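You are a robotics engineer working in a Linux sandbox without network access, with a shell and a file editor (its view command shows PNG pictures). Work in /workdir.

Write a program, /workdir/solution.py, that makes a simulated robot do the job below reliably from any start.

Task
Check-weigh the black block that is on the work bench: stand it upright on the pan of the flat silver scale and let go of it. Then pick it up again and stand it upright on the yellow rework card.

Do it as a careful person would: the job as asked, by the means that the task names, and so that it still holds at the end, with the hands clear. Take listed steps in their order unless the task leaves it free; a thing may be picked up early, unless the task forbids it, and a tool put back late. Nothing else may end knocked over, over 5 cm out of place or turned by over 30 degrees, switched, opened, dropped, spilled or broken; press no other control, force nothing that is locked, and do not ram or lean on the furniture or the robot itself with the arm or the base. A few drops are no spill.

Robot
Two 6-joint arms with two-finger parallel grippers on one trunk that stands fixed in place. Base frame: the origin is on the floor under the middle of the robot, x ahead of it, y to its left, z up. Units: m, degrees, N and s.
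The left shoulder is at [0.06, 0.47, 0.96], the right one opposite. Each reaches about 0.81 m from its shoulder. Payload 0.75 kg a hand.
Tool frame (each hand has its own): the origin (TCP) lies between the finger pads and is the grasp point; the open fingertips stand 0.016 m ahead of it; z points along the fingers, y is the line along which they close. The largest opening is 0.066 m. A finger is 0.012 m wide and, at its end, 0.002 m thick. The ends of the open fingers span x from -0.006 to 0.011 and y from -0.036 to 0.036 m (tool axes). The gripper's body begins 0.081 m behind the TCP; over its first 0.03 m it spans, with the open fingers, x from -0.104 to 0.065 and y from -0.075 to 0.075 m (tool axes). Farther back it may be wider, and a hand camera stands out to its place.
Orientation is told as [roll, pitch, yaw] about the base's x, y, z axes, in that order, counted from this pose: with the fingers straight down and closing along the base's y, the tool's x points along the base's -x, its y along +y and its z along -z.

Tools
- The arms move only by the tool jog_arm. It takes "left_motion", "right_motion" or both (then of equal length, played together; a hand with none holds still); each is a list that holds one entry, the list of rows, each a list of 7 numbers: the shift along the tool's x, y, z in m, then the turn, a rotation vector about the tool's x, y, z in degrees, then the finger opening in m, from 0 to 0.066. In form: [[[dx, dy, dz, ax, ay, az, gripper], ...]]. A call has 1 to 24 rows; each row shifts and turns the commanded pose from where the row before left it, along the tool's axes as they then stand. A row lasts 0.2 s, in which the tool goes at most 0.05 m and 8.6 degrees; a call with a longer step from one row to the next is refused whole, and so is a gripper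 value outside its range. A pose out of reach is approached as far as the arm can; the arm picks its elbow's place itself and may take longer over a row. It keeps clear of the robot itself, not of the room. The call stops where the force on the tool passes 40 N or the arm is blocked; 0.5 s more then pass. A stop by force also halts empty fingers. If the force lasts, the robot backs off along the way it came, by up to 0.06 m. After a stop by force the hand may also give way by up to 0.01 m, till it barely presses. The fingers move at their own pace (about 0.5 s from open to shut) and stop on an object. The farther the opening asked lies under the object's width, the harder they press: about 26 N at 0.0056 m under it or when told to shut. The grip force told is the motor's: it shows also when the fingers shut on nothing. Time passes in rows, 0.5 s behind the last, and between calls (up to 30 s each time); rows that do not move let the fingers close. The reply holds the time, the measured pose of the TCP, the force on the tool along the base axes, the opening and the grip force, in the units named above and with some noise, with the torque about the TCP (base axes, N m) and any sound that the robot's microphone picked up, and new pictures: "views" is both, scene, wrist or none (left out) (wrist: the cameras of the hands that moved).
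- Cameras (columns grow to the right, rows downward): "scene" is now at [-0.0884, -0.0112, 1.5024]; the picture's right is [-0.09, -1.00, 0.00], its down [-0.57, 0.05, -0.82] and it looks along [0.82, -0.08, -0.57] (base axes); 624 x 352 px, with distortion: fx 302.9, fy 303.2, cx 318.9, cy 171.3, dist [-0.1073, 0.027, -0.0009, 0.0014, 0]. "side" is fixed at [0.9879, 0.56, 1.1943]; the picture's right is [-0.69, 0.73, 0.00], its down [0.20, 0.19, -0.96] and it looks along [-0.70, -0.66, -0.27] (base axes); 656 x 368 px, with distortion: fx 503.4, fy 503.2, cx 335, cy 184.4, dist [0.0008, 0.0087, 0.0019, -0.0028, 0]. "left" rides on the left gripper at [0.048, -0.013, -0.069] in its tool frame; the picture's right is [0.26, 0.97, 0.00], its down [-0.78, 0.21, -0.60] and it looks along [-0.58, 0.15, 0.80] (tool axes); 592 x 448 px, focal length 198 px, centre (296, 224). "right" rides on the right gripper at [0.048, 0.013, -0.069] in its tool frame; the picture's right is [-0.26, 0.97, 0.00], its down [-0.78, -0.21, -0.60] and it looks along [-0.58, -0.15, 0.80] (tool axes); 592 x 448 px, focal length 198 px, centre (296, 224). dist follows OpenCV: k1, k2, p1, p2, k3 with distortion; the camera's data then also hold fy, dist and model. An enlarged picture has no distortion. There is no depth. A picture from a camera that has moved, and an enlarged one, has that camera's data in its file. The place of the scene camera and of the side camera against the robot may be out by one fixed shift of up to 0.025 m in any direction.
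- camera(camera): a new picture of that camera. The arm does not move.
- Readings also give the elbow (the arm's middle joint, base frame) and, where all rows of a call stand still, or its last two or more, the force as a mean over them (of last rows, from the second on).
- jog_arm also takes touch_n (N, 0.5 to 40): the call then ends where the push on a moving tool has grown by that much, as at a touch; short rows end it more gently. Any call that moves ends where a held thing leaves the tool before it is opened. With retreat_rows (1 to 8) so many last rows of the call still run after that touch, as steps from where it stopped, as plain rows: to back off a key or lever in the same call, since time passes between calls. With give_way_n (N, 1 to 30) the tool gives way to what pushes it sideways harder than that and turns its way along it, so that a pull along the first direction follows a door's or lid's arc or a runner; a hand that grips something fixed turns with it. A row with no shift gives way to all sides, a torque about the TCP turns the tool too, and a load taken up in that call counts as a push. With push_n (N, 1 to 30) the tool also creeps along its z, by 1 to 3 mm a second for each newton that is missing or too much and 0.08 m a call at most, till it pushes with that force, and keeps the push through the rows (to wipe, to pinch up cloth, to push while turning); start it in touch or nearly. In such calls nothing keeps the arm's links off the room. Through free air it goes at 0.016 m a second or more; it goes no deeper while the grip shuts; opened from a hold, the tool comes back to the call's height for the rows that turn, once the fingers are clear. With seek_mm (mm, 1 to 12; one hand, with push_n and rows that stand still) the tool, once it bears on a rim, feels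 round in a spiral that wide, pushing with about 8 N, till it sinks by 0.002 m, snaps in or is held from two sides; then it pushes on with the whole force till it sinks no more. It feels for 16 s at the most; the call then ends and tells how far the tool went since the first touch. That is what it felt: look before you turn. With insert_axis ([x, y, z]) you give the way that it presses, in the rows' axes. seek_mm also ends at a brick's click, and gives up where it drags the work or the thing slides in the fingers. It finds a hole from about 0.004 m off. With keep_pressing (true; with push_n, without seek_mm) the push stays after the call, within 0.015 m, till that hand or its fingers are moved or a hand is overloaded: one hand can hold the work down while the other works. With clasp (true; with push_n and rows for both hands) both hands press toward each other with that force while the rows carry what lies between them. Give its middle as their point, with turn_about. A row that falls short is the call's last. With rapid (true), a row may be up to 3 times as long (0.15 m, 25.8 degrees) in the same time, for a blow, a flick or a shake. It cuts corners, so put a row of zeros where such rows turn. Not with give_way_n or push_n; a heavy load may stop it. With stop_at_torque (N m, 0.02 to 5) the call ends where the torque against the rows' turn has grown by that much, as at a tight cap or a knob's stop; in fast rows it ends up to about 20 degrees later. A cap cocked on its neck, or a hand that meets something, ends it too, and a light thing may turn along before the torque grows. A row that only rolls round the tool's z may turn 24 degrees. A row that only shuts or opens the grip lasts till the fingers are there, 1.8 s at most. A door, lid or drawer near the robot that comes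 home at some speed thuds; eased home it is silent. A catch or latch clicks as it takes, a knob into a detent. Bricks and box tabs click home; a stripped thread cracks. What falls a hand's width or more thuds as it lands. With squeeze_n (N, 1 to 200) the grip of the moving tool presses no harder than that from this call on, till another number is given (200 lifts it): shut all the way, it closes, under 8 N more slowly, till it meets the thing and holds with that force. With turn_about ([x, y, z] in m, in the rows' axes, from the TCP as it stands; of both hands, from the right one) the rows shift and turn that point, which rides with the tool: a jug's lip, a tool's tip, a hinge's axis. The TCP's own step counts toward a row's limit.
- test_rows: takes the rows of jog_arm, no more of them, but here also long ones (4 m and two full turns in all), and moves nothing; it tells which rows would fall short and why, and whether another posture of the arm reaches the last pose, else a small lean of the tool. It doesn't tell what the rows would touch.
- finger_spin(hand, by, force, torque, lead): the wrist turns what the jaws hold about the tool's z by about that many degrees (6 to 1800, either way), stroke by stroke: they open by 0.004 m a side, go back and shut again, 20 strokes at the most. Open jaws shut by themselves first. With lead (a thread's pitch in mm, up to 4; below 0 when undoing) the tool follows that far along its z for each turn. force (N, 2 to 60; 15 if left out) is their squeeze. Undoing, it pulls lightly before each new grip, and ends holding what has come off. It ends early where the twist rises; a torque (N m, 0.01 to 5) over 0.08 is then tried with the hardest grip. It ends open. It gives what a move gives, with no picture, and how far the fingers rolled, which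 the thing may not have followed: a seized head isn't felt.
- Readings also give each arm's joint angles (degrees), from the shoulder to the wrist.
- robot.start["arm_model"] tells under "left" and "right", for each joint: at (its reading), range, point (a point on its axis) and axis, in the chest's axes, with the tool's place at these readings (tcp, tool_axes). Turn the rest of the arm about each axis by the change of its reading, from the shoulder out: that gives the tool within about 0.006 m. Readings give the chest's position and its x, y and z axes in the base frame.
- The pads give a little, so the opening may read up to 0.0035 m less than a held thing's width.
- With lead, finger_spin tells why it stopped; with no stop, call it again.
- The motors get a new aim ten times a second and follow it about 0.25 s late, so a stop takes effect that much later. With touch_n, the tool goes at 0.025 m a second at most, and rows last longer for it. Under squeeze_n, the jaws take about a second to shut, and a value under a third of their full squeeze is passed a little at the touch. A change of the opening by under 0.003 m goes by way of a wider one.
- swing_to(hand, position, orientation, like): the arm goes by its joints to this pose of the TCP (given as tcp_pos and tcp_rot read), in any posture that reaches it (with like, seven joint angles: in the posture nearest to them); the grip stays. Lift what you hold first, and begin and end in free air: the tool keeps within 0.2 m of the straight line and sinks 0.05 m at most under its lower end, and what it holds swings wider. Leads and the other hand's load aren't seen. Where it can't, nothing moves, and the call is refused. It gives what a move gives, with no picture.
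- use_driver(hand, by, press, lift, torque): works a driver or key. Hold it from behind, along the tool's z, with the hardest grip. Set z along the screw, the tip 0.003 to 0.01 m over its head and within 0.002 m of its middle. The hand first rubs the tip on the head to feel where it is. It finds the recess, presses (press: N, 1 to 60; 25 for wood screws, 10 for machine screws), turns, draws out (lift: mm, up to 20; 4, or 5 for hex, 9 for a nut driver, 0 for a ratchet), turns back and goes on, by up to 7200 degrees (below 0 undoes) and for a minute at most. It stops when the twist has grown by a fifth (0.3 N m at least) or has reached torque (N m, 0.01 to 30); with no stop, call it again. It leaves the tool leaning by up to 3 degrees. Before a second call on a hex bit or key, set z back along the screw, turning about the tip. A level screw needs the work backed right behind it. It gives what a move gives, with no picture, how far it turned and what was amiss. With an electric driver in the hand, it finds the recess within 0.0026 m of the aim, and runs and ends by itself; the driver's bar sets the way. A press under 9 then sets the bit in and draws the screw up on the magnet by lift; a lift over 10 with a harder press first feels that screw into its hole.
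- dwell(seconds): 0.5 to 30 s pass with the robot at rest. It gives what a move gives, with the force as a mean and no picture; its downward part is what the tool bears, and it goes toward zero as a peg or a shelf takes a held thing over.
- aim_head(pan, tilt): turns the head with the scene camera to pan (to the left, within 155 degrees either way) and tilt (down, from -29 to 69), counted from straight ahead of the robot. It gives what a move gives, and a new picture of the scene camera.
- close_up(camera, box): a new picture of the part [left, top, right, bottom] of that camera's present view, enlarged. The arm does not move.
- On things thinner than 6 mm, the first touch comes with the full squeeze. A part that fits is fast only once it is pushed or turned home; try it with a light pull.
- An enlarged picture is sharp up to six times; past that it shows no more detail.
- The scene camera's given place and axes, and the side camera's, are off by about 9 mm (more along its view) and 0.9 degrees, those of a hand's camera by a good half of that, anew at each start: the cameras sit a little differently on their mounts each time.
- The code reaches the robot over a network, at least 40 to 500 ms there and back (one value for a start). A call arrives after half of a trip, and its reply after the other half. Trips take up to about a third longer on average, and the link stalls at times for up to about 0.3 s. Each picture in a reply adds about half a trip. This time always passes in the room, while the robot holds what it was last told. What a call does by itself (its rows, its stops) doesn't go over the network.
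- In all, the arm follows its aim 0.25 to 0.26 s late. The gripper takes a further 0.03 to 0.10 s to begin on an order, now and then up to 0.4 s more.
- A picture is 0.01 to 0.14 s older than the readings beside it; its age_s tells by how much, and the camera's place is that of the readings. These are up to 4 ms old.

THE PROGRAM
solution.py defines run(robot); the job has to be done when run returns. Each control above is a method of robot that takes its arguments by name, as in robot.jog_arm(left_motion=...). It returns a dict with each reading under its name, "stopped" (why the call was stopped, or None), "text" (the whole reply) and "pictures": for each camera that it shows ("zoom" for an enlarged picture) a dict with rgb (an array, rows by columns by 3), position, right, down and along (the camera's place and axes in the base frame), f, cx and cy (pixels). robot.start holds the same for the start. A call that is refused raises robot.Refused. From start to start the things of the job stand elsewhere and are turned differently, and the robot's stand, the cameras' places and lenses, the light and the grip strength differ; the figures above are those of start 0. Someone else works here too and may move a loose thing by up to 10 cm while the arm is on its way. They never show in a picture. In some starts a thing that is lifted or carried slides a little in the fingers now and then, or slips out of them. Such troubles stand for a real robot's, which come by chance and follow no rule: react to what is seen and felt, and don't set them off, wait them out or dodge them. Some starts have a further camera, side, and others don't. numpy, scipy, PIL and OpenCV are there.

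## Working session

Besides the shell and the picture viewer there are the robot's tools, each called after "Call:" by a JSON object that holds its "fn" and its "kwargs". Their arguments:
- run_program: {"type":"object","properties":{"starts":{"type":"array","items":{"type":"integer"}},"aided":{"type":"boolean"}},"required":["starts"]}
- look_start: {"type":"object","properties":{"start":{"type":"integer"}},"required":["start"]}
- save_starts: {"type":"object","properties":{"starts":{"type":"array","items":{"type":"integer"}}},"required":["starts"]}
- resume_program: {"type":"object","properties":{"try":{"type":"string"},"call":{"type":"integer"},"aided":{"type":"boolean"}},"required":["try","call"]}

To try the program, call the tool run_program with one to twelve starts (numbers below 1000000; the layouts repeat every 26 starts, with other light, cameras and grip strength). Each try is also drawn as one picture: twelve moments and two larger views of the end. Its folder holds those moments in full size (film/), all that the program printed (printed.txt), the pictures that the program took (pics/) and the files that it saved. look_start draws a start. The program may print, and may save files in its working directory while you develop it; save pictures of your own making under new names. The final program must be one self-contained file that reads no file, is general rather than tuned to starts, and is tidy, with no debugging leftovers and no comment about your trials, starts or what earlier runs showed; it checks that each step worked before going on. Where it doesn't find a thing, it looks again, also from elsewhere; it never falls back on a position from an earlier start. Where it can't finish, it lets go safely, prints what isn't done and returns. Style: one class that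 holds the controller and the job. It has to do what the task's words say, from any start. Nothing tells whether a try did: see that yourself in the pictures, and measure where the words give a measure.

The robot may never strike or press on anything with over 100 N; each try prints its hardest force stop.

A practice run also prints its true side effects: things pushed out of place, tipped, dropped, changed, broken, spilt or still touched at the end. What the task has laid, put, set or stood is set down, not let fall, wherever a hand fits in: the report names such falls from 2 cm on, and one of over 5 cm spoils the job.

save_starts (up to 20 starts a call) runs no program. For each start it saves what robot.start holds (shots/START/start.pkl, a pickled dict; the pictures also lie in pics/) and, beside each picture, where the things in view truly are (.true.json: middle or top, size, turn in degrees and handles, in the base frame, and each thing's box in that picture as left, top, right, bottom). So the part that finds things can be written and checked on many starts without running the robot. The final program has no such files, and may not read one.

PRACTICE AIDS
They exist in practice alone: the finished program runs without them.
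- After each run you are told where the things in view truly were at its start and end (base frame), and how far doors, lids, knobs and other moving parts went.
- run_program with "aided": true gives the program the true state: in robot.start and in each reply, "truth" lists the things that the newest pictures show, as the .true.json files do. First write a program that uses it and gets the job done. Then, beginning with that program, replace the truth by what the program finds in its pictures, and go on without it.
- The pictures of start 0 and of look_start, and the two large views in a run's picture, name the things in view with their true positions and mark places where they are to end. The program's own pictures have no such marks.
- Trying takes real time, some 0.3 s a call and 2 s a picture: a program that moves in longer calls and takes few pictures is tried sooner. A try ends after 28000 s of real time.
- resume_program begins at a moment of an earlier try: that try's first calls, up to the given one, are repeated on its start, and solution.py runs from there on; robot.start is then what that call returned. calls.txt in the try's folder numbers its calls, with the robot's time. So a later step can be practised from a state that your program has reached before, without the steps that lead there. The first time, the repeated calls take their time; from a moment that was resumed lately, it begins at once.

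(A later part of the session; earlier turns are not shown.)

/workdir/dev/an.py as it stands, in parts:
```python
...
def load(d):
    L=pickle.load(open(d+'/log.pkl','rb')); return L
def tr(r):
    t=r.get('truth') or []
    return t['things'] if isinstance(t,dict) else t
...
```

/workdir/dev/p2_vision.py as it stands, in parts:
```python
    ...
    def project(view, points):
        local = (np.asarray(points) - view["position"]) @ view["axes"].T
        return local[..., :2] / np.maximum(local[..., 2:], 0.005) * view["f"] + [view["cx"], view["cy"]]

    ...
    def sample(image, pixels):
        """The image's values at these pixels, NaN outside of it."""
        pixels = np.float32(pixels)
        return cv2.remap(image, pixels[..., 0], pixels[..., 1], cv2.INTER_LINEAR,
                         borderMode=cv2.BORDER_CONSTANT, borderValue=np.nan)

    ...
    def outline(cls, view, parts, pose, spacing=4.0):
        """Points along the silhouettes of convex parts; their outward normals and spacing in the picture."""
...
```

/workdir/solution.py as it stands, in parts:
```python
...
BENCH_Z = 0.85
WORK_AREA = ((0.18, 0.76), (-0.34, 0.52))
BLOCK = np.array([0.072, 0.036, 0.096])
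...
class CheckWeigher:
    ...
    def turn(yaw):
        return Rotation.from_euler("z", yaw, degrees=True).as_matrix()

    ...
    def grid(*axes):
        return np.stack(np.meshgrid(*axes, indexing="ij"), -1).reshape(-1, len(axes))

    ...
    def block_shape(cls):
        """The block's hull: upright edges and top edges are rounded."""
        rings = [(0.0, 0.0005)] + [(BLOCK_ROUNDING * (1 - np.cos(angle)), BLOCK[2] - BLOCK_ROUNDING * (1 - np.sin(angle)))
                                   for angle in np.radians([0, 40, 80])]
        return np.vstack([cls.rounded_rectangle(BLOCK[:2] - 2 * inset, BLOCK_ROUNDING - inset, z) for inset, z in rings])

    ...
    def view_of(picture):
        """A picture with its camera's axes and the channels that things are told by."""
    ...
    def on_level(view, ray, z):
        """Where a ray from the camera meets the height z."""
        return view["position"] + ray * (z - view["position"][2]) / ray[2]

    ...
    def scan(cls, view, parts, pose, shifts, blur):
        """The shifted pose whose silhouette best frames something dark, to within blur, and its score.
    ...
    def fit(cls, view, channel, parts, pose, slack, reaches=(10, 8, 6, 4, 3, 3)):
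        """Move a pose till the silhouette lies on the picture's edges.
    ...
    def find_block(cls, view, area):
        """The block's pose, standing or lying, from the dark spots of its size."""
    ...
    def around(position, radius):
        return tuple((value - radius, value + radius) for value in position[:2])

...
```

View /workdir/dev/s.png

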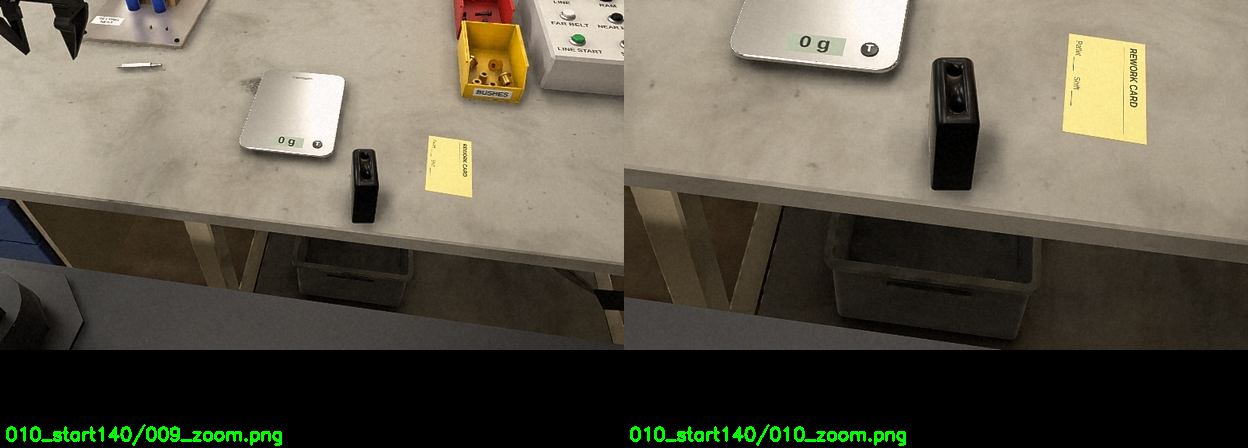

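```bash
cd /workdir; cat > dev/tb.py <<'EOF'
import sys,numpy as np,cv2
sys.path.insert(0,'/workdir'); sys.path.insert(0,'/workdir/dev')
from an import *
from solution import *
C=CheckWeigher
L=load('runs/010_start140'); pics=[r['pictures']['zoom'] for n,a,r in L if n=='close_up']
for pic in pics[2:4]:
    view=C.view_of(pic); area=C.around([0.31,0.008],0.16)
    middle=np.array([0.31,0.008,.85]); size=view["f"]*BLOCK[1]/np.linalg.norm(middle-view["position"])
    dark=np.float32(view["grey"]<0.4*view["pale"])
    spots=cv2.GaussianBlur(dark,(0,0),0.5*size)-cv2.GaussianBlur(dark,(0,0),1.5*size)
    peaks=np.argwhere((spots==cv2.dilate(spots,np.ones((15,15))))&(spots>0.25))
    print('size',size,'pale',view['pale'])
    for row,col in sorted(peaks,key=lambda at:-spots[tuple(at)])[:5]:
        ray=np.array([col-view["cx"],row-view["cy"],view["f"]])@view["axes"]
        print(row,col,spots[row,col].round(2),C.on_level(view,ray,.898).round(3).tolist())
    p=C.find_block(view,area); print(p and (p[0].round(3).tolist(),p[1][2,2]),C.dbg)
    p,sh=C.fit(view,'dark',[C.block_shape()],(np.array([0.325,0.008,.85]),C.turn(8)),[0.03,0.03,0.015,0.5,0.5,15]); print('true start',p[0].round(3).tolist(),sh)
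EOF
python3 dev/tb.py
cat > dev/tz.py <<'EOF'
# carry heights and lags
import sys,numpy as np
sys.path.insert(0,'/workdir/dev')
from an import *
rows=[]
for d in sys.argv[1:]:
    L=load(d); T={}; prev=None; R={}; hs=[]
    for n,a,r in L:
        if not n.startswith('note'):
            R.update(r)
            for x in tr(r): T[x['name']]=x
        if n in('note:gripped','note:in_hand'):
            h=a['hand']; tool=np.array(R[h+'_tcp_pos']); aim=r['aims'][h][0]; b=T['black block']; foot=b['foot_top_z'][0]*1000-850
            cur=(tool,aim,foot,n)
            if n=='note:in_hand':
                da=(aim-prev[1])*1000; dt=(tool-prev[0])*1000
                rows.append((np.hypot(*da[:2]),da[2],dt[2],(prev[1]-prev[0])[2]*1000,(aim-tool)[2]*1000,foot,prev[3]=='note:gripped'))
                hs.append(foot)
            prev=cur
    if hs: print(d[5:],'max foot %.0f'%max(hs),'n>45:',sum(x>45 for x in hs),'of',len(hs),end=' | ')
A=np.array(rows); print()
H=A[A[:,0]>25]; print('horizontal legs',len(H))
for lo,hi in((0,12),(12,16),(16,20),(20,25),(25,30),(30,35),(35,60)):
    m=(H[:,3]>=lo)&(H[:,3]<hi)
    if m.sum(): print(lo,hi,m.sum(),'lag after %.1f+-%.1f'%(H[m,4].mean(),H[m,4].std()),'overshoot %.1f+-%.1f'%((H[m,2]-H[m,1]).mean(),(H[m,2]-H[m,1]).std()))
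V=A[(A[:,0]<25)&(A[:,1]>5)]; print('lifts',len(V),'lag after %.1f+-%.1f'%(V[:,4].mean(),V[:,4].std()))
F=A[A[:,6]>0]; print('first lift: lag before %.1f+-%.1f after %.1f+-%.1f rise %.1f'%(F[:,3].mean(),F[:,3].std(),F[:,4].mean(),F[:,4].std(),F[:,2].mean()))
EOF
python3 dev/tz.py runs/009_* runs/010_*
```

```text
size 22.95810734316427 pale 170.40859985351562
0 70 0.51 [0.745, 0.697, 0.898]
176 365 0.48 [0.348, 0.011, 0.898]
0 489 0.46 [0.874, -0.222, 0.898]
22 0 0.39 [0.645, 0.8, 0.898]
0 0 0.38 [0.723, 0.85, 0.898]
([0.338, 0.012, 0.839], np.float64(0.9999957705851624)) 0.7708333333333334
true start [0.338, 0.012, 0.839] 0.7708333333333334
size 41.080408968581736 pale 163.88902282714844
109 332 0.46 [0.345, 0.01, 0.898]
255 0 0.39 [0.175, 0.243, 0.898]
242 91 0.37 [0.195, 0.179, 0.898]
([0.309, 0.008, 0.863], np.float64(-0.0014038427001274178)) 0.42823529411764705
true start [0.339, 0.012, 0.836] 0.6235294117647059
009_start1 max foot 58 n>45: 3 of 41 | 009_start13 max foot 51 n>45: 2 of 40 | 009_start15 max foot 51 n>45: 1 of 32 | 009_start3 max foot 55 n>45: 2 of 36 | 009_start5 max foot 49 n>45: 2 of 57 | 009_start8 max foot 53 n>45: 5 of 41 | 010_start113 max foot 51 n>45: 2 of 27 | 010_start167 max foot 53 n>45: 3 of 43 | 010_start194 max foot 48 n>45: 3 of 28 | 010_start222 max foot 50 n>45: 1 of 39 | 010_start250 max foot 58 n>45: 3 of 39 | 010_start277 max foot 51 n>45: 1 of 25 | 010_start304 max foot 51 n>45: 2 of 27 | 010_start331 max foot 49 n>45: 1 of 33 | 010_start358 max foot 60 n>45: 3 of 36 | 010_start386 max foot 45 n>45: 0 of 42 | 010_start413 max foot 55 n>45: 1 of 28 | 
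horizontal legs 326
0 12 38 lag after 12.8+-3.7 overshoot -2.5+-3.8
12 16 57 lag after 14.5+-2.4 overshoot -0.8+-2.1
16 20 31 lag after 21.6+-8.5 overshoot -4.2+-8.5
20 25 22 lag after 19.4+-5.1 overshoot 3.7+-4.9
25 30 37 lag after 21.6+-6.4 overshoot 6.4+-6.1
30 35 49 lag after 27.5+-7.1 overshoot 4.9+-7.2
35 60 92 lag after 35.1+-7.0 overshoot 4.9+-6.1
lifts 185 lag after 34.4+-7.8
first lift: lag before 7.7+-2.4 after 28.1+-5.9 rise 5.0
```

```bash
cd /workdir; cat >> dev/tb.py <<'EOF'
ims=[]
for slack,reaches in (([0.03,0.03,0.015,0.5,0.5,15],(10,8,6,4,3,3)),([0.03,0.03,0.04,0.5,0.5,15],(10,8,6,4,3,3)),([0.03,0.03,0.04,3,3,15],(10,8,6,4,3,3))):
    p,sh=C.fit(view,'dark',[C.block_shape()],(np.array([0.335,0.01,.85]),C.turn(8)),slack,reaches); print(p[0].round(3).tolist(),sh,np.degrees(Rot.from_matrix(p[1]).as_rotvec()))
    im=cv2.resize(view['rgb'][45:205,280:390,::-1],None,fx=4,fy=4,interpolation=cv2.INTER_CUBIC)
    for u in C.project(view,C.outline(view,[C.block_shape()],p)[0]): cv2.circle(im,(int((u[0]-280+.5)*4),int((u[1]-45+.5)*4)),2,(0,255,0),-1)
    ims.append(im)
cv2.imwrite('dev/s.png',np.hstack(ims))
print({k:v for k,v in pic.items() if k!='rgb'})
EOF
python3 dev/tb.py | tail -4
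```

```text
[0.339, 0.012, 0.836] 0.6 [-0.3  0.   6.5]
[0.34, 0.012, 0.835] 0.611764705882353 [-0.3  0.   6.7]
[0.34, 0.013, 0.834] 0.6470588235294118 [-0.7  0.4  8.4]
{'position': array([-0.1,  0. ,  1.5]), 'right': array([ 0.1, -1. ,  0. ]), 'down': array([-0.7, -0.1, -0.7]), 'along': array([ 0.7,  0.1, -0.7]), 'f': 858.0, 'cx': 253.0, 'cy': 22.5, 'age_s': 0.024}
```

View /workdir/dev/s.png

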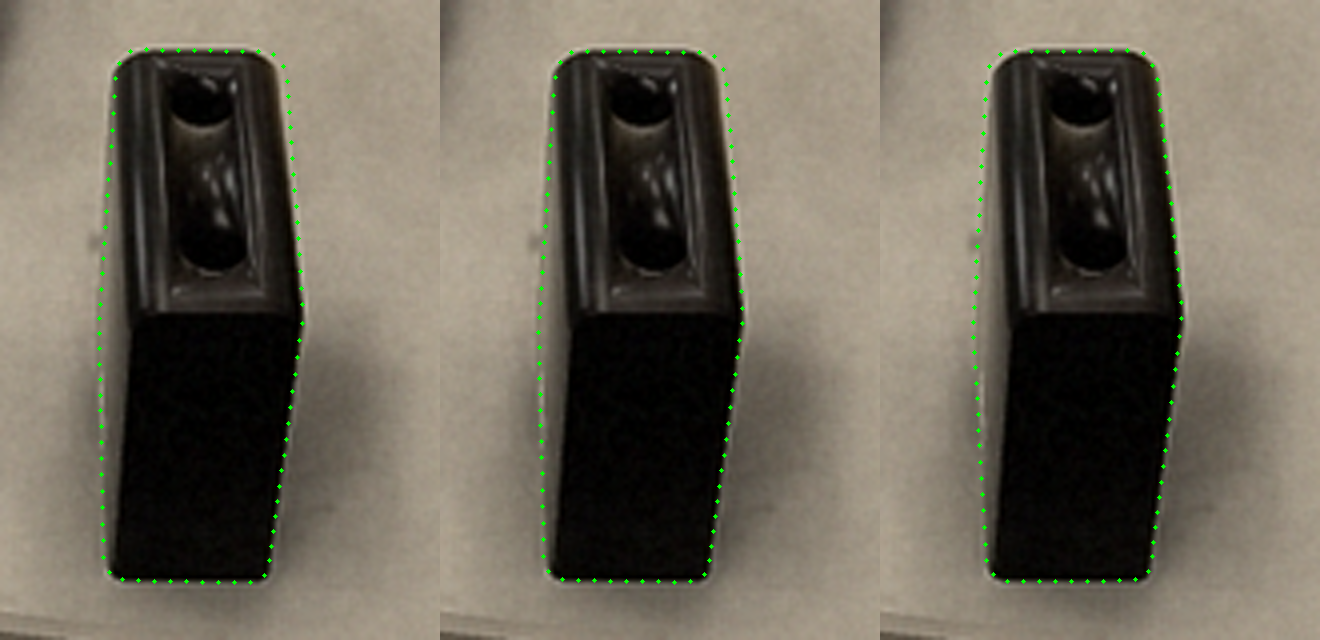

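```bash
cd /workdir; cat > dev/tb.py <<'EOF'
# shares of block candidates: true standing, lying on the true spot, anything elsewhere
import sys,numpy as np,cv2,glob
sys.path.insert(0,'/workdir'); sys.path.insert(0,'/workdir/dev')
from an import *
from solution import *
from multiprocessing import Pool
cv2.setNumThreads(1)
cls=C=CheckWeigher
def cands(view,area):
    middle = np.array([np.mean(area[0]), np.mean(area[1]), BENCH_Z])
    size = view["f"] * BLOCK[1] / np.linalg.norm(middle - view["position"])
    dark = np.float32(view["grey"] < 0.4 * view["pale"])
    spots = cv2.GaussianBlur(dark, (0, 0), 0.5 * size) - cv2.GaussianBlur(dark, (0, 0), 1.5 * size)
    peaks = np.argwhere((spots == cv2.dilate(spots, np.ones((15, 15)))) & (spots > 0.25))
    shifts = cls.grid(np.arange(-0.016, 0.017, 0.004), np.arange(-0.016, 0.017, 0.004), [0.0])
    shape=[cls.block_shape()]; out=[]; rank=0
    for row, column in sorted(peaks, key=lambda at: -spots[tuple(at)]):
        ray = np.array([column - view["cx"], row - view["cy"], view["f"]]) @ view["axes"]; rank+=1
        for lie, height, odds in (((0, 0), BLOCK[2], 1.0), ((0, 90), BLOCK[0], 0.7), ((90, 0), BLOCK[1], 0.85)):
            centre = cls.on_level(view, ray, BENCH_Z + height / 2)
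            if not all(low <= value <= high for value, (low, high) in zip(centre, area)): continue
            turns = [Rotation.from_euler("xyz", [*lie, yaw], degrees=True).as_matrix() for yaw in range(0, 180, 10)]
            trials = [cls.scan(view, shape, (centre - rotation[:, 2] * BLOCK[2] / 2, rotation), shifts, 0.004) for rotation in turns]
            for pose, _ in sorted(trials, key=lambda trial: -trial[1])[:3]:
                pose, share = cls.fit(view, "dark", shape, pose, [0.03, 0.03, 0.015, 0.5, 0.5, 15])
                out.append((lie,share,pose,rank))
    return out
def one(d):
    L=load(d); T={}; res=[]; pics=[]
    for n,a,r in L:
        if not n.startswith('note'):
            for x in tr(r): T[x['name']]=x
        if n=='close_up': pics.append(r['pictures']['zoom'])
        if n=='note:locate' and a['thing']=='block':
            b=np.array(T['black block']['centre'])
            todo=[('c',pics[-1],C.around(b,0.16))]
            if not res: todo.append(('W',pics[-2],WORK_AREA))
            for tag,pic,area in todo:
                cs=cands(C.view_of(pic),area); near=lambda p: np.linalg.norm((p[0]+p[1][:,2]*.048-b)[:2])<0.07
                f=lambda l: max([c[1] for c in l]+[0])
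                res.append((d[5:],tag,f([c for c in cs if near(c[2]) and c[0]==(0,0)]),f([c for c in cs if near(c[2]) and c[0]==(0,90)]),f([c for c in cs if near(c[2]) and c[0]==(90,0)]),f([c for c in cs if not near(c[2])]),min([c[3] for c in cs if near(c[2])]+[99])))
    return res
if __name__=='__main__':
    with Pool(4) as p: R=sum(p.map(one,sys.argv[1:]),[])
    A=np.array([r[2:] for r in R]); np.set_printoptions(precision=2)
    print(len(A),'views; percentiles 0,5,50,95,100 of standing / side / face / elsewhere / rank'); print(np.percentile(A,[0,5,50,95,100],axis=0).T)
    for r in R:
        if r[2]<0.75 or max(r[3:5])>r[2]-0.05 or r[5]>0.35 or r[6]>3: print(r[:2],np.array(r[2:]))
EOF
nproc; time python3 dev/tb.py runs/008_* runs/009_* runs/010_*
```

```text
2
128 views; percentiles 0,5,50,95,100 of standing / side / face / elsewhere / rank
[[0.54 0.73 0.91 1.   1.  ]
 [0.26 0.34 0.51 0.73 1.  ]
 [0.   0.29 0.41 0.79 0.89]
 [0.   0.   0.36 0.65 0.73]
 [1.   1.   1.   1.65 2.  ]]
('008_start2', 'c') [0.99 0.87 0.39 0.57 1.  ]
('008_start2', 'W') [1.   1.   0.41 0.65 2.  ]
('008_start5', 'c') [0.81 0.58 0.3  0.41 1.  ]
('008_start5', 'W') [0.94 0.7  0.31 0.63 1.  ]
('008_start5', 'c') [0.88 0.32 0.41 0.59 1.  ]
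('008_start5', 'c') [0.89 0.36 0.36 0.62 1.  ]
('008_start5', 'c') [0.89 0.34 0.36 0.6  1.  ]
('008_start5', 'c') [0.89 0.35 0.36 0.61 1.  ]
('008_start5', 'c') [0.9  0.34 0.37 0.6  1.  ]
('008_start5', 'c') [0.9  0.31 0.36 0.6  1.  ]
('008_start5', 'c') [0.89 0.34 0.36 0.61 1.  ]
('008_start5', 'c') [0.9  0.34 0.37 0.61 1.  ]
('008_start5', 'c') [0.91 0.34 0.37 0.61 1.  ]
('008_start5', 'c') [0.9  0.26 0.36 0.61 1.  ]
('008_start5', 'c') [0.88 0.35 0.38 0.62 1.  ]
('008_start7', 'W') [0.85 0.4  0.56 0.73 1.  ]
('008_start8', 'W') [1.   0.58 0.43 0.51 1.  ]
('008_start8', 'c') [0.84 0.51 0.   0.43 1.  ]
('008_start8', 'c') [0.82 0.53 0.43 0.46 1.  ]
('008_start8', 'c') [0.83 0.54 0.48 0.42 1.  ]
('008_start8', 'c') [0.84 0.5  0.39 0.41 1.  ]
('008_start8', 'c') [0.86 0.51 0.   0.46 1.  ]
('008_start8', 'c') [0.96 0.5  0.52 0.55 1.  ]
('009_start1', 'c') [0.99 0.46 0.36 0.54 1.  ]
('009_start1', 'W') [1.   0.42 0.42 0.46 1.  ]
('009_start13', 'W') [1.   0.49 0.5  0.65 1.  ]
('009_start13', 'c') [0.94 0.38 0.47 0.58 1.  ]
('009_start15', 'c') [0.77 0.45 0.36 0.35 1.  ]
('009_start15', 'W') [0.92 0.47 0.4  0.56 2.  ]
('009_start15', 'c') [1.   0.49 0.75 0.47 1.  ]
('009_start3', 'W') [1.   0.62 0.89 0.58 1.  ]
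('009_start3', 'c') [0.91 0.41 0.53 0.58 1.  ]
('009_start3', 'c') [0.88 0.85 0.4  0.   1.  ]
('009_start5', 'c') [0.8  0.58 0.3  0.42 1.  ]
('009_start5', 'W') [0.94 0.7  0.26 0.63 1.  ]
('009_start5', 'c') [1.   0.42 0.55 0.44 1.  ]
('009_start5', 'c') [1.   0.37 0.49 0.58 1.  ]
('009_start5', 'c') [0.73 0.56 0.29 0.   1.  ]
('009_start5', 'c') [0.67 0.65 0.33 0.   1.  ]
('009_start8', 'c') [1.   0.46 0.36 0.38 1.  ]
('009_start8', 'W') [1.   0.55 0.38 0.53 1.  ]
('009_start8', 'c') [0.97 0.47 0.55 0.4  1.  ]
('009_start8', 'c') [0.78 0.53 0.44 0.43 1.  ]
('009_start8', 'c') [0.93 0.45 0.48 0.53 1.  ]
('009_start8', 'c') [0.97 0.48 0.3  0.37 1.  ]
('010_start113', 'c') [0.74 0.51 0.31 0.66 1.  ]
('010_start113', 'W') [0.9  0.71 0.31 0.68 2.  ]
('010_start140', 'c') [0.62 0.6  0.34 0.   1.  ]
('010_start140', 'W') [0.77 0.94 0.38 0.73 1.  ]
('010_start167', 'W') [1.   0.45 0.53 0.41 1.  ]
('010_start167', 'c') [0.99 0.35 0.64 0.49 1.  ]
('010_start194', 'c') [0.94 0.44 0.41 0.73 1.  ]
('010_start194', 'W') [0.9  0.54 0.42 0.64 2.  ]
('010_start222', 'W') [1.   0.61 0.46 0.53 1.  ]
('010_start222', 'c') [1.   0.4  0.79 0.46 1.  ]
('010_start250', 'c') [0.9  0.35 0.34 0.59 1.  ]
('010_start250', 'W') [0.9  0.44 0.5  0.49 1.  ]
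('010_start250', 'c') [0.93 0.45 0.45 0.59 1.  ]
('010_start250', 'c') [0.92 0.35 0.42 0.54 1.  ]
('010_start277', 'W') [0.94 0.73 0.29 0.59 1.  ]
('010_start277', 'c') [0.54 0.43 0.41 0.   1.  ]
('010_start304', 'c') [0.97 0.39 0.35 0.51 1.  ]
('010_start304', 'W') [1.   0.48 0.42 0.41 2.  ]
('010_start331', 'c') [0.76 0.85 0.38 0.   1.  ]
('010_start331', 'W') [1.   1.   0.4  0.38 2.  ]
('010_start358', 'c') [0.98 0.44 0.77 0.59 1.  ]
('010_start358', 'W') [0.98 0.5  0.66 0.72 1.  ]
('010_start358', 'c') [0.69 0.53 0.46 0.   1.  ]
('010_start358', 'c') [0.95 0.46 0.76 0.56 1.  ]
('010_start386', 'c') [0.61 0.56 0.25 0.   1.  ]
('010_start386', 'W') [0.61 0.6  0.28 0.   1.  ]
('010_start386', 'c') [0.86 0.63 0.36 0.39 1.  ]
('010_start386', 'c') [0.92 0.42 0.54 0.61 1.  ]
('010_start413', 'W') [1.   0.43 0.85 0.49 1.  ]
real	0m14.430s
user	0m26.118s
sys	0m1.749s
```

```bash
cd /workdir; python3 - <<'EOF'
s=open('dev/tb.py').read()
s=s.replace("out.append((lie,share,pose,rank))","""mask=np.zeros(dark.shape,np.uint8)
                hull=cv2.convexHull(np.int32(np.round(cls.project(view,pose[0]+shape[0]@pose[1].T))))
                cv2.fillPoly(mask,[hull],1); near=cv2.dilate(mask,np.ones((int(size),int(size))))
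                iou=(dark*mask).sum()/(cv2.contourArea(hull)+cv2.arcLength(hull,True)/2+(dark*(near-mask)).sum())
                out.append((lie,{'i':iou,'p':iou*share,'q':iou*np.sqrt(share)}[MODE],pose,rank))""")
s=s.replace("cls=C=CheckWeigher","cls=C=CheckWeigher\nimport os; MODE=os.environ['M']")
s=s.replace("if r[2]<0.75 or max(r[3:5])>r[2]-0.05 or r[5]>0.35 or r[6]>3:","if r[2]<np.percentile(A[:,0],3) or max(r[3:5])>r[2]-0.05 or r[5]>np.percentile(A[:,3],97):")
open('dev/tb.py','w').write(s)
EOF
for m in i p q; do echo $m; M=$m python3 dev/tb.py runs/007_* runs/008_* runs/009_* runs/010_*; done
```

```text
i
155 views; percentiles 0,5,50,95,100 of standing / side / face / elsewhere / rank
[[0.57 0.83 0.91 0.94 0.95]
 [0.61 0.62 0.77 0.88 0.92]
 [0.   0.46 0.77 0.89 0.92]
 [0.   0.   0.49 0.77 0.83]
 [1.   1.   1.   2.   4.  ]]
('007_start2', 'c') [0.88 0.87 0.44 0.76 1.  ]
('007_start2', 'W') [0.89 0.9  0.43 0.72 2.  ]
('007_start2', 'c') [0.74 0.77 0.49 0.   1.  ]
('007_start3', 'c') [0.93 0.62 0.9  0.   1.  ]
('007_start3', 'W') [0.91 0.62 0.9  0.71 1.  ]
('007_start5', 'c') [0.83 0.82 0.57 0.68 1.  ]
('007_start5', 'W') [0.85 0.83 0.58 0.64 1.  ]
('007_start6', 'c') [0.92 0.62 0.89 0.   1.  ]
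('007_start6', 'c') [0.87 0.85 0.57 0.   1.  ]
('007_start7', 'W') [0.87 0.66 0.82 0.77 1.  ]
('007_start8', 'c') [0.88 0.84 0.61 0.34 1.  ]
('007_start8', 'c') [0.57 0.7  0.77 0.   4.  ]
('008_start2', 'c') [0.87 0.87 0.44 0.76 1.  ]
('008_start2', 'W') [0.89 0.89 0.45 0.72 2.  ]
('008_start2', 'c') [0.86 0.84 0.59 0.   1.  ]
('008_start5', 'c') [0.84 0.82 0.57 0.67 1.  ]
('008_start5', 'W') [0.85 0.83 0.58 0.64 1.  ]
('008_start7', 'W') [0.87 0.66 0.82 0.77 1.  ]
('008_start7', 'c') [0.92 0.61 0.9  0.   1.  ]
('008_start7', 'c') [0.92 0.63 0.89 0.   1.  ]
('008_start7', 'c') [0.93 0.66 0.89 0.   1.  ]
('008_start7', 'c') [0.93 0.66 0.88 0.   1.  ]
('009_start13', 'c') [0.85 0.84 0.54 0.   1.  ]
('009_start13', 'c') [0.91 0.64 0.82 0.79 1.  ]
('009_start15', 'c') [0.8  0.64 0.62 0.6  1.  ]
('009_start3', 'c') [0.94 0.62 0.91 0.   1.  ]
('009_start3', 'W') [0.91 0.61 0.9  0.71 1.  ]
('009_start3', 'c') [0.91 0.62 0.86 0.81 1.  ]
('009_start3', 'c') [0.88 0.87 0.45 0.   1.  ]
('009_start5', 'c') [0.84 0.82 0.57 0.67 1.  ]
('009_start5', 'W') [0.85 0.83 0.58 0.64 1.  ]
('009_start5', 'c') [0.83 0.85 0.52 0.   1.  ]
('009_start5', 'c') [0.84 0.88 0.52 0.   1.  ]
('009_start5', 'c') [0.84 0.89 0.47 0.   1.  ]
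('009_start8', 'c') [0.93 0.71 0.82 0.81 1.  ]
('010_start113', 'c') [0.83 0.82 0.51 0.64 1.  ]
('010_start113', 'W') [0.83 0.83 0.57 0.68 2.  ]
('010_start113', 'c') [0.86 0.84 0.6  0.   1.  ]
('010_start140', 'c') [0.88 0.9  0.45 0.   1.  ]
('010_start140', 'W') [0.87 0.87 0.46 0.74 1.  ]
('010_start194', 'c') [0.88 0.77 0.71 0.83 1.  ]
('010_start222', 'c') [0.93 0.61 0.89 0.7  1.  ]
('010_start222', 'c') [0.87 0.7  0.83 0.   1.  ]
('010_start250', 'c') [0.9  0.63 0.79 0.82 1.  ]
('010_start250', 'c') [0.94 0.68 0.91 0.   1.  ]
('010_start277', 'c') [0.87 0.82 0.63 0.   1.  ]
('010_start277', 'W') [0.87 0.84 0.62 0.57 1.  ]
('010_start277', 'c') [0.81 0.73 0.75 0.   1.  ]
('010_start331', 'c') [0.91 0.91 0.46 0.   1.  ]
('010_start331', 'W') [0.92 0.92 0.48 0.62 2.  ]
('010_start386', 'c') [0.85 0.88 0.5  0.   1.  ]
('010_start386', 'W') [0.85 0.89 0.5  0.   1.  ]
('010_start413', 'c') [0.94 0.67 0.91 0.   1.  ]
('010_start413', 'W') [0.92 0.65 0.92 0.67 1.  ]
p
155 views; percentiles 0,5,50,95,100 of standing / side / face / elsewhere / rank
[[0.19 0.61 0.81 0.94 0.95]
 [0.16 0.2  0.39 0.74 0.92]
 [0.   0.15 0.3  0.71 0.81]
 [0.   0.   0.21 0.46 0.61]
 [1.   1.   1.   2.   4.  ]]
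('007_start2', 'c') [0.85 0.76 0.17 0.49 1.  ]
('007_start2', 'W') [0.89 0.9  0.17 0.45 2.  ]
('007_start2', 'c') [0.7  0.74 0.21 0.   1.  ]
('007_start8', 'c') [0.19 0.43 0.58 0.   4.  ]
('008_start2', 'W') [0.89 0.89 0.18 0.46 2.  ]
('009_start13', 'W') [0.91 0.38 0.41 0.49 1.  ]
('009_start3', 'c') [0.83 0.24 0.45 0.47 1.  ]
('009_start3', 'c') [0.77 0.74 0.18 0.   1.  ]
('009_start5', 'c') [0.56 0.57 0.15 0.   1.  ]
('010_start140', 'c') [0.55 0.54 0.15 0.   1.  ]
('010_start140', 'W') [0.67 0.82 0.17 0.54 1.  ]
('010_start194', 'c') [0.83 0.33 0.25 0.61 1.  ]
('010_start277', 'c') [0.43 0.32 0.31 0.   1.  ]
('010_start331', 'c') [0.69 0.76 0.18 0.   1.  ]
('010_start331', 'W') [0.92 0.92 0.19 0.23 2.  ]
('010_start386', 'c') [0.51 0.49 0.12 0.   1.  ]
('010_start386', 'W') [0.51 0.53 0.13 0.   1.  ]
q
155 views; percentiles 0,5,50,95,100 of standing / side / face / elsewhere / rank
[[0.32 0.71 0.86 0.94 0.95]
 [0.32 0.34 0.54 0.76 0.92]
 [0.   0.27 0.48 0.79 0.85]
 [0.   0.   0.32 0.58 0.71]
 [1.   1.   1.   2.   4.  ]]
('007_start2', 'c') [0.86 0.82 0.27 0.61 1.  ]
('007_start2', 'W') [0.89 0.9  0.27 0.57 2.  ]
('007_start2', 'c') [0.72 0.75 0.32 0.   1.  ]
('007_start8', 'c') [0.32 0.55 0.67 0.   4.  ]
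('008_start2', 'W') [0.89 0.89 0.29 0.57 2.  ]
('009_start13', 'W') [0.91 0.54 0.59 0.61 1.  ]
('009_start3', 'c') [0.87 0.37 0.62 0.61 1.  ]
('009_start3', 'c') [0.82 0.81 0.28 0.   1.  ]
('009_start5', 'c') [0.69 0.71 0.27 0.   1.  ]
('010_start140', 'c') [0.7  0.7  0.25 0.   1.  ]
('010_start140', 'W') [0.77 0.85 0.28 0.64 1.  ]
('010_start194', 'c') [0.86 0.51 0.41 0.71 1.  ]
('010_start277', 'c') [0.59 0.48 0.48 0.   1.  ]
('010_start331', 'c') [0.79 0.83 0.28 0.   1.  ]
('010_start331', 'W') [0.92 0.92 0.3  0.38 2.  ]
('010_start386', 'c') [0.65 0.66 0.25 0.   1.  ]
('010_start386', 'W') [0.65 0.68 0.26 0.   1.  ]
```

```bash
cd /workdir; cat > dev/tb2.py <<'EOF'
import os; os.environ['M']='p'
from tb import *
ims=[]
def one(d):
    L=load(d); T={}; pics=[]; first=True; out=[]
    for n,a,r in L:
        if not n.startswith('note'):
            for x in tr(r): T[x['name']]=x
        if n=='close_up': pics.append(r['pictures']['zoom'])
        if n=='note:locate' and a['thing']=='block':
            b=np.array(T['black block']['centre'])
            for pic,area in [(pics[-1],C.around(b,0.16))]+first*[(pics[-2],WORK_AREA)]:
                v=C.view_of(pic); cs=[c for c in cands(v,area) if np.linalg.norm((c[2][0]+c[2][1][:,2]*.048-b)[:2])>0.07]
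                if cs:
                    c=max(cs,key=lambda c:c[1]); im=np.ascontiguousarray(pic['rgb'][...,::-1])
                    for u in C.project(v,C.outline(v,[C.block_shape()],c[2])[0]): cv2.circle(im,(int(u[0]),int(u[1])),1,(0,255,0),-1)
                    cv2.putText(im,f"{d[5:]} {c[1]:.2f} {c[0]} {c[2][0].round(2).tolist()}",(5,20),0,0.6,(0,0,255),2); out.append((c[1],cv2.resize(im,(416,234))))
            first=False
    return max(out,key=lambda o:o[0]) if out else (0,None)
with Pool(2) as p: R=sorted(p.map(one,sys.argv[1:]),key=lambda o:-o[0])[:9]
cv2.imwrite('dev/s.png',np.vstack([np.hstack([r[1] for r in R[i:i+3]]) for i in (0,3,6)]))
EOF
PYTHONPATH=dev python3 dev/tb2.py runs/009_* runs/010_*
```

```text
Traceback (most recent call last):
  File "/workdir/dev/tb2.py", line 2, in <module>
    from tb import *
  File "/workdir/dev/tb.py", line 2, in <module>
    import sys,numpy as np,cv2,glob
ModuleNotFoundError: No module named 'cv2'
```

View /workdir/dev/s.png

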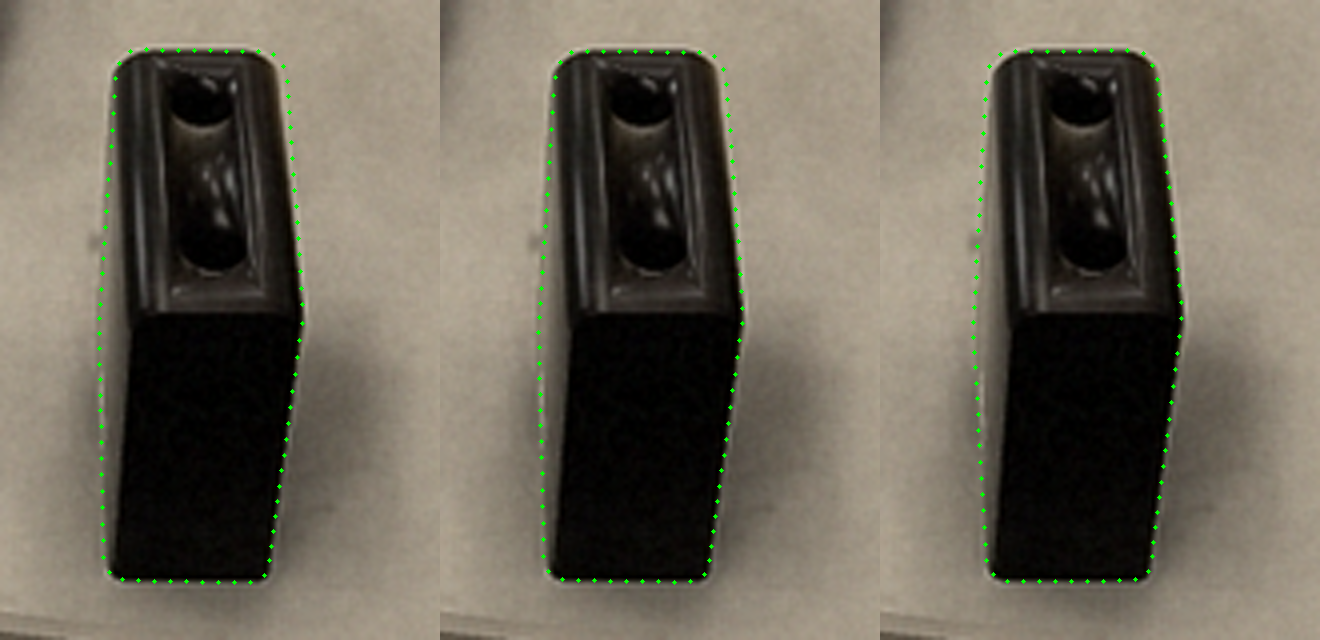

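```bash
cd /workdir; python3 dev/tb2.py runs/009_* runs/010_*
```

```text
(no output)
```

View /workdir/dev/s.png

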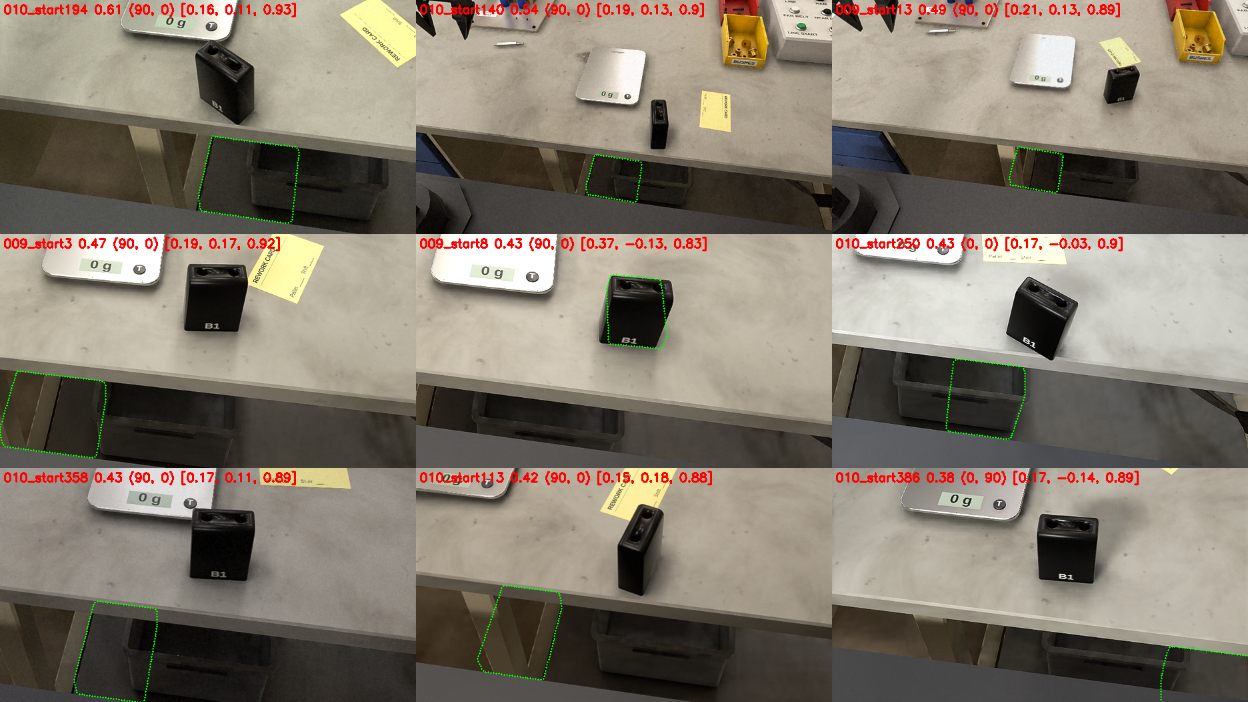

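```bash
cd /workdir; python3 - <<'EOF'
s=open('dev/tb.py').read()
a=s.index("mask=np.zeros(dark.shape"); b=s.index("    return out")
s=s[:a]+"""points,normals,_=cls.outline(view,shape,pose)
                inner,outer=cls.sample(view['grey'],cls.project(view,points)+np.array([-1,1])[:,None,None]*normals*size/4)/view['pale']
                iou=np.mean((inner<0.45)&(outer>0.55))
                out.append((lie,{'i':iou,'p':iou*share,'q':(iou+share)/2*(iou>0.55)}[MODE],pose,rank))
"""+s[b:]
s=s.replace("max(r[3:5])>r[2]-0.05","max(r[3]*.7,r[4]*.85)>r[2]-0.1")
open('dev/tb.py','w').write(s)
EOF
for m in i q; do echo $m; M=$m python3 dev/tb.py runs/007_* runs/008_* runs/009_* runs/010_*; done
```

```text
i
155 views; percentiles 0,5,50,95,100 of standing / side / face / elsewhere / rank
[[0.44 0.73 0.93 0.99 1.  ]
 [0.42 0.45 0.62 1.   1.  ]
 [0.   0.4  0.68 0.95 0.98]
 [0.   0.   0.16 0.57 0.73]
 [1.   1.   1.   2.   4.  ]]
('007_start2', 'c') [0.59 0.59 0.37 0.   1.  ]
('007_start8', 'c') [0.44 0.68 0.89 0.   4.  ]
('008_start2', 'c') [0.67 0.51 0.63 0.   1.  ]
('008_start8', 'c') [0.66 0.5  0.   0.6  1.  ]
('008_start8', 'c') [0.96 0.71 0.59 0.7  1.  ]
('009_start13', 'c') [0.96 0.51 0.82 0.66 1.  ]
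('009_start3', 'c') [0.87 0.45 0.92 0.   1.  ]
('009_start8', 'c') [0.96 0.57 0.89 0.73 1.  ]
('009_start8', 'c') [0.93 0.73 0.75 0.65 1.  ]
('010_start277', 'c') [0.66 0.46 0.6  0.   1.  ]
q
155 views; percentiles 0,5,50,95,100 of standing / side / face / elsewhere / rank
[[0.   0.77 0.92 0.99 1.  ]
 [0.   0.   0.56 0.85 1.  ]
 [0.   0.   0.54 0.85 0.93]
 [0.   0.   0.   0.49 0.63]
 [1.   1.   1.   2.   4.  ]]
('007_start8', 'c') [0.   0.65 0.82 0.   4.  ]
('008_start8', 'c') [0.75 0.   0.   0.51 1.  ]
('008_start8', 'c') [0.8  0.   0.   0.52 1.  ]
('008_start8', 'c') [0.96 0.61 0.56 0.61 1.  ]
('009_start13', 'c') [0.95 0.   0.65 0.62 1.  ]
('009_start8', 'c') [0.94 0.45 0.63 0.63 1.  ]
('010_start277', 'c') [0.59 0.   0.5  0.   1.  ]
('010_start358', 'c') [0.73 0.54 0.58 0.   1.  ]
('010_start386', 'W') [0.74 0.75 0.   0.   1.  ]
```

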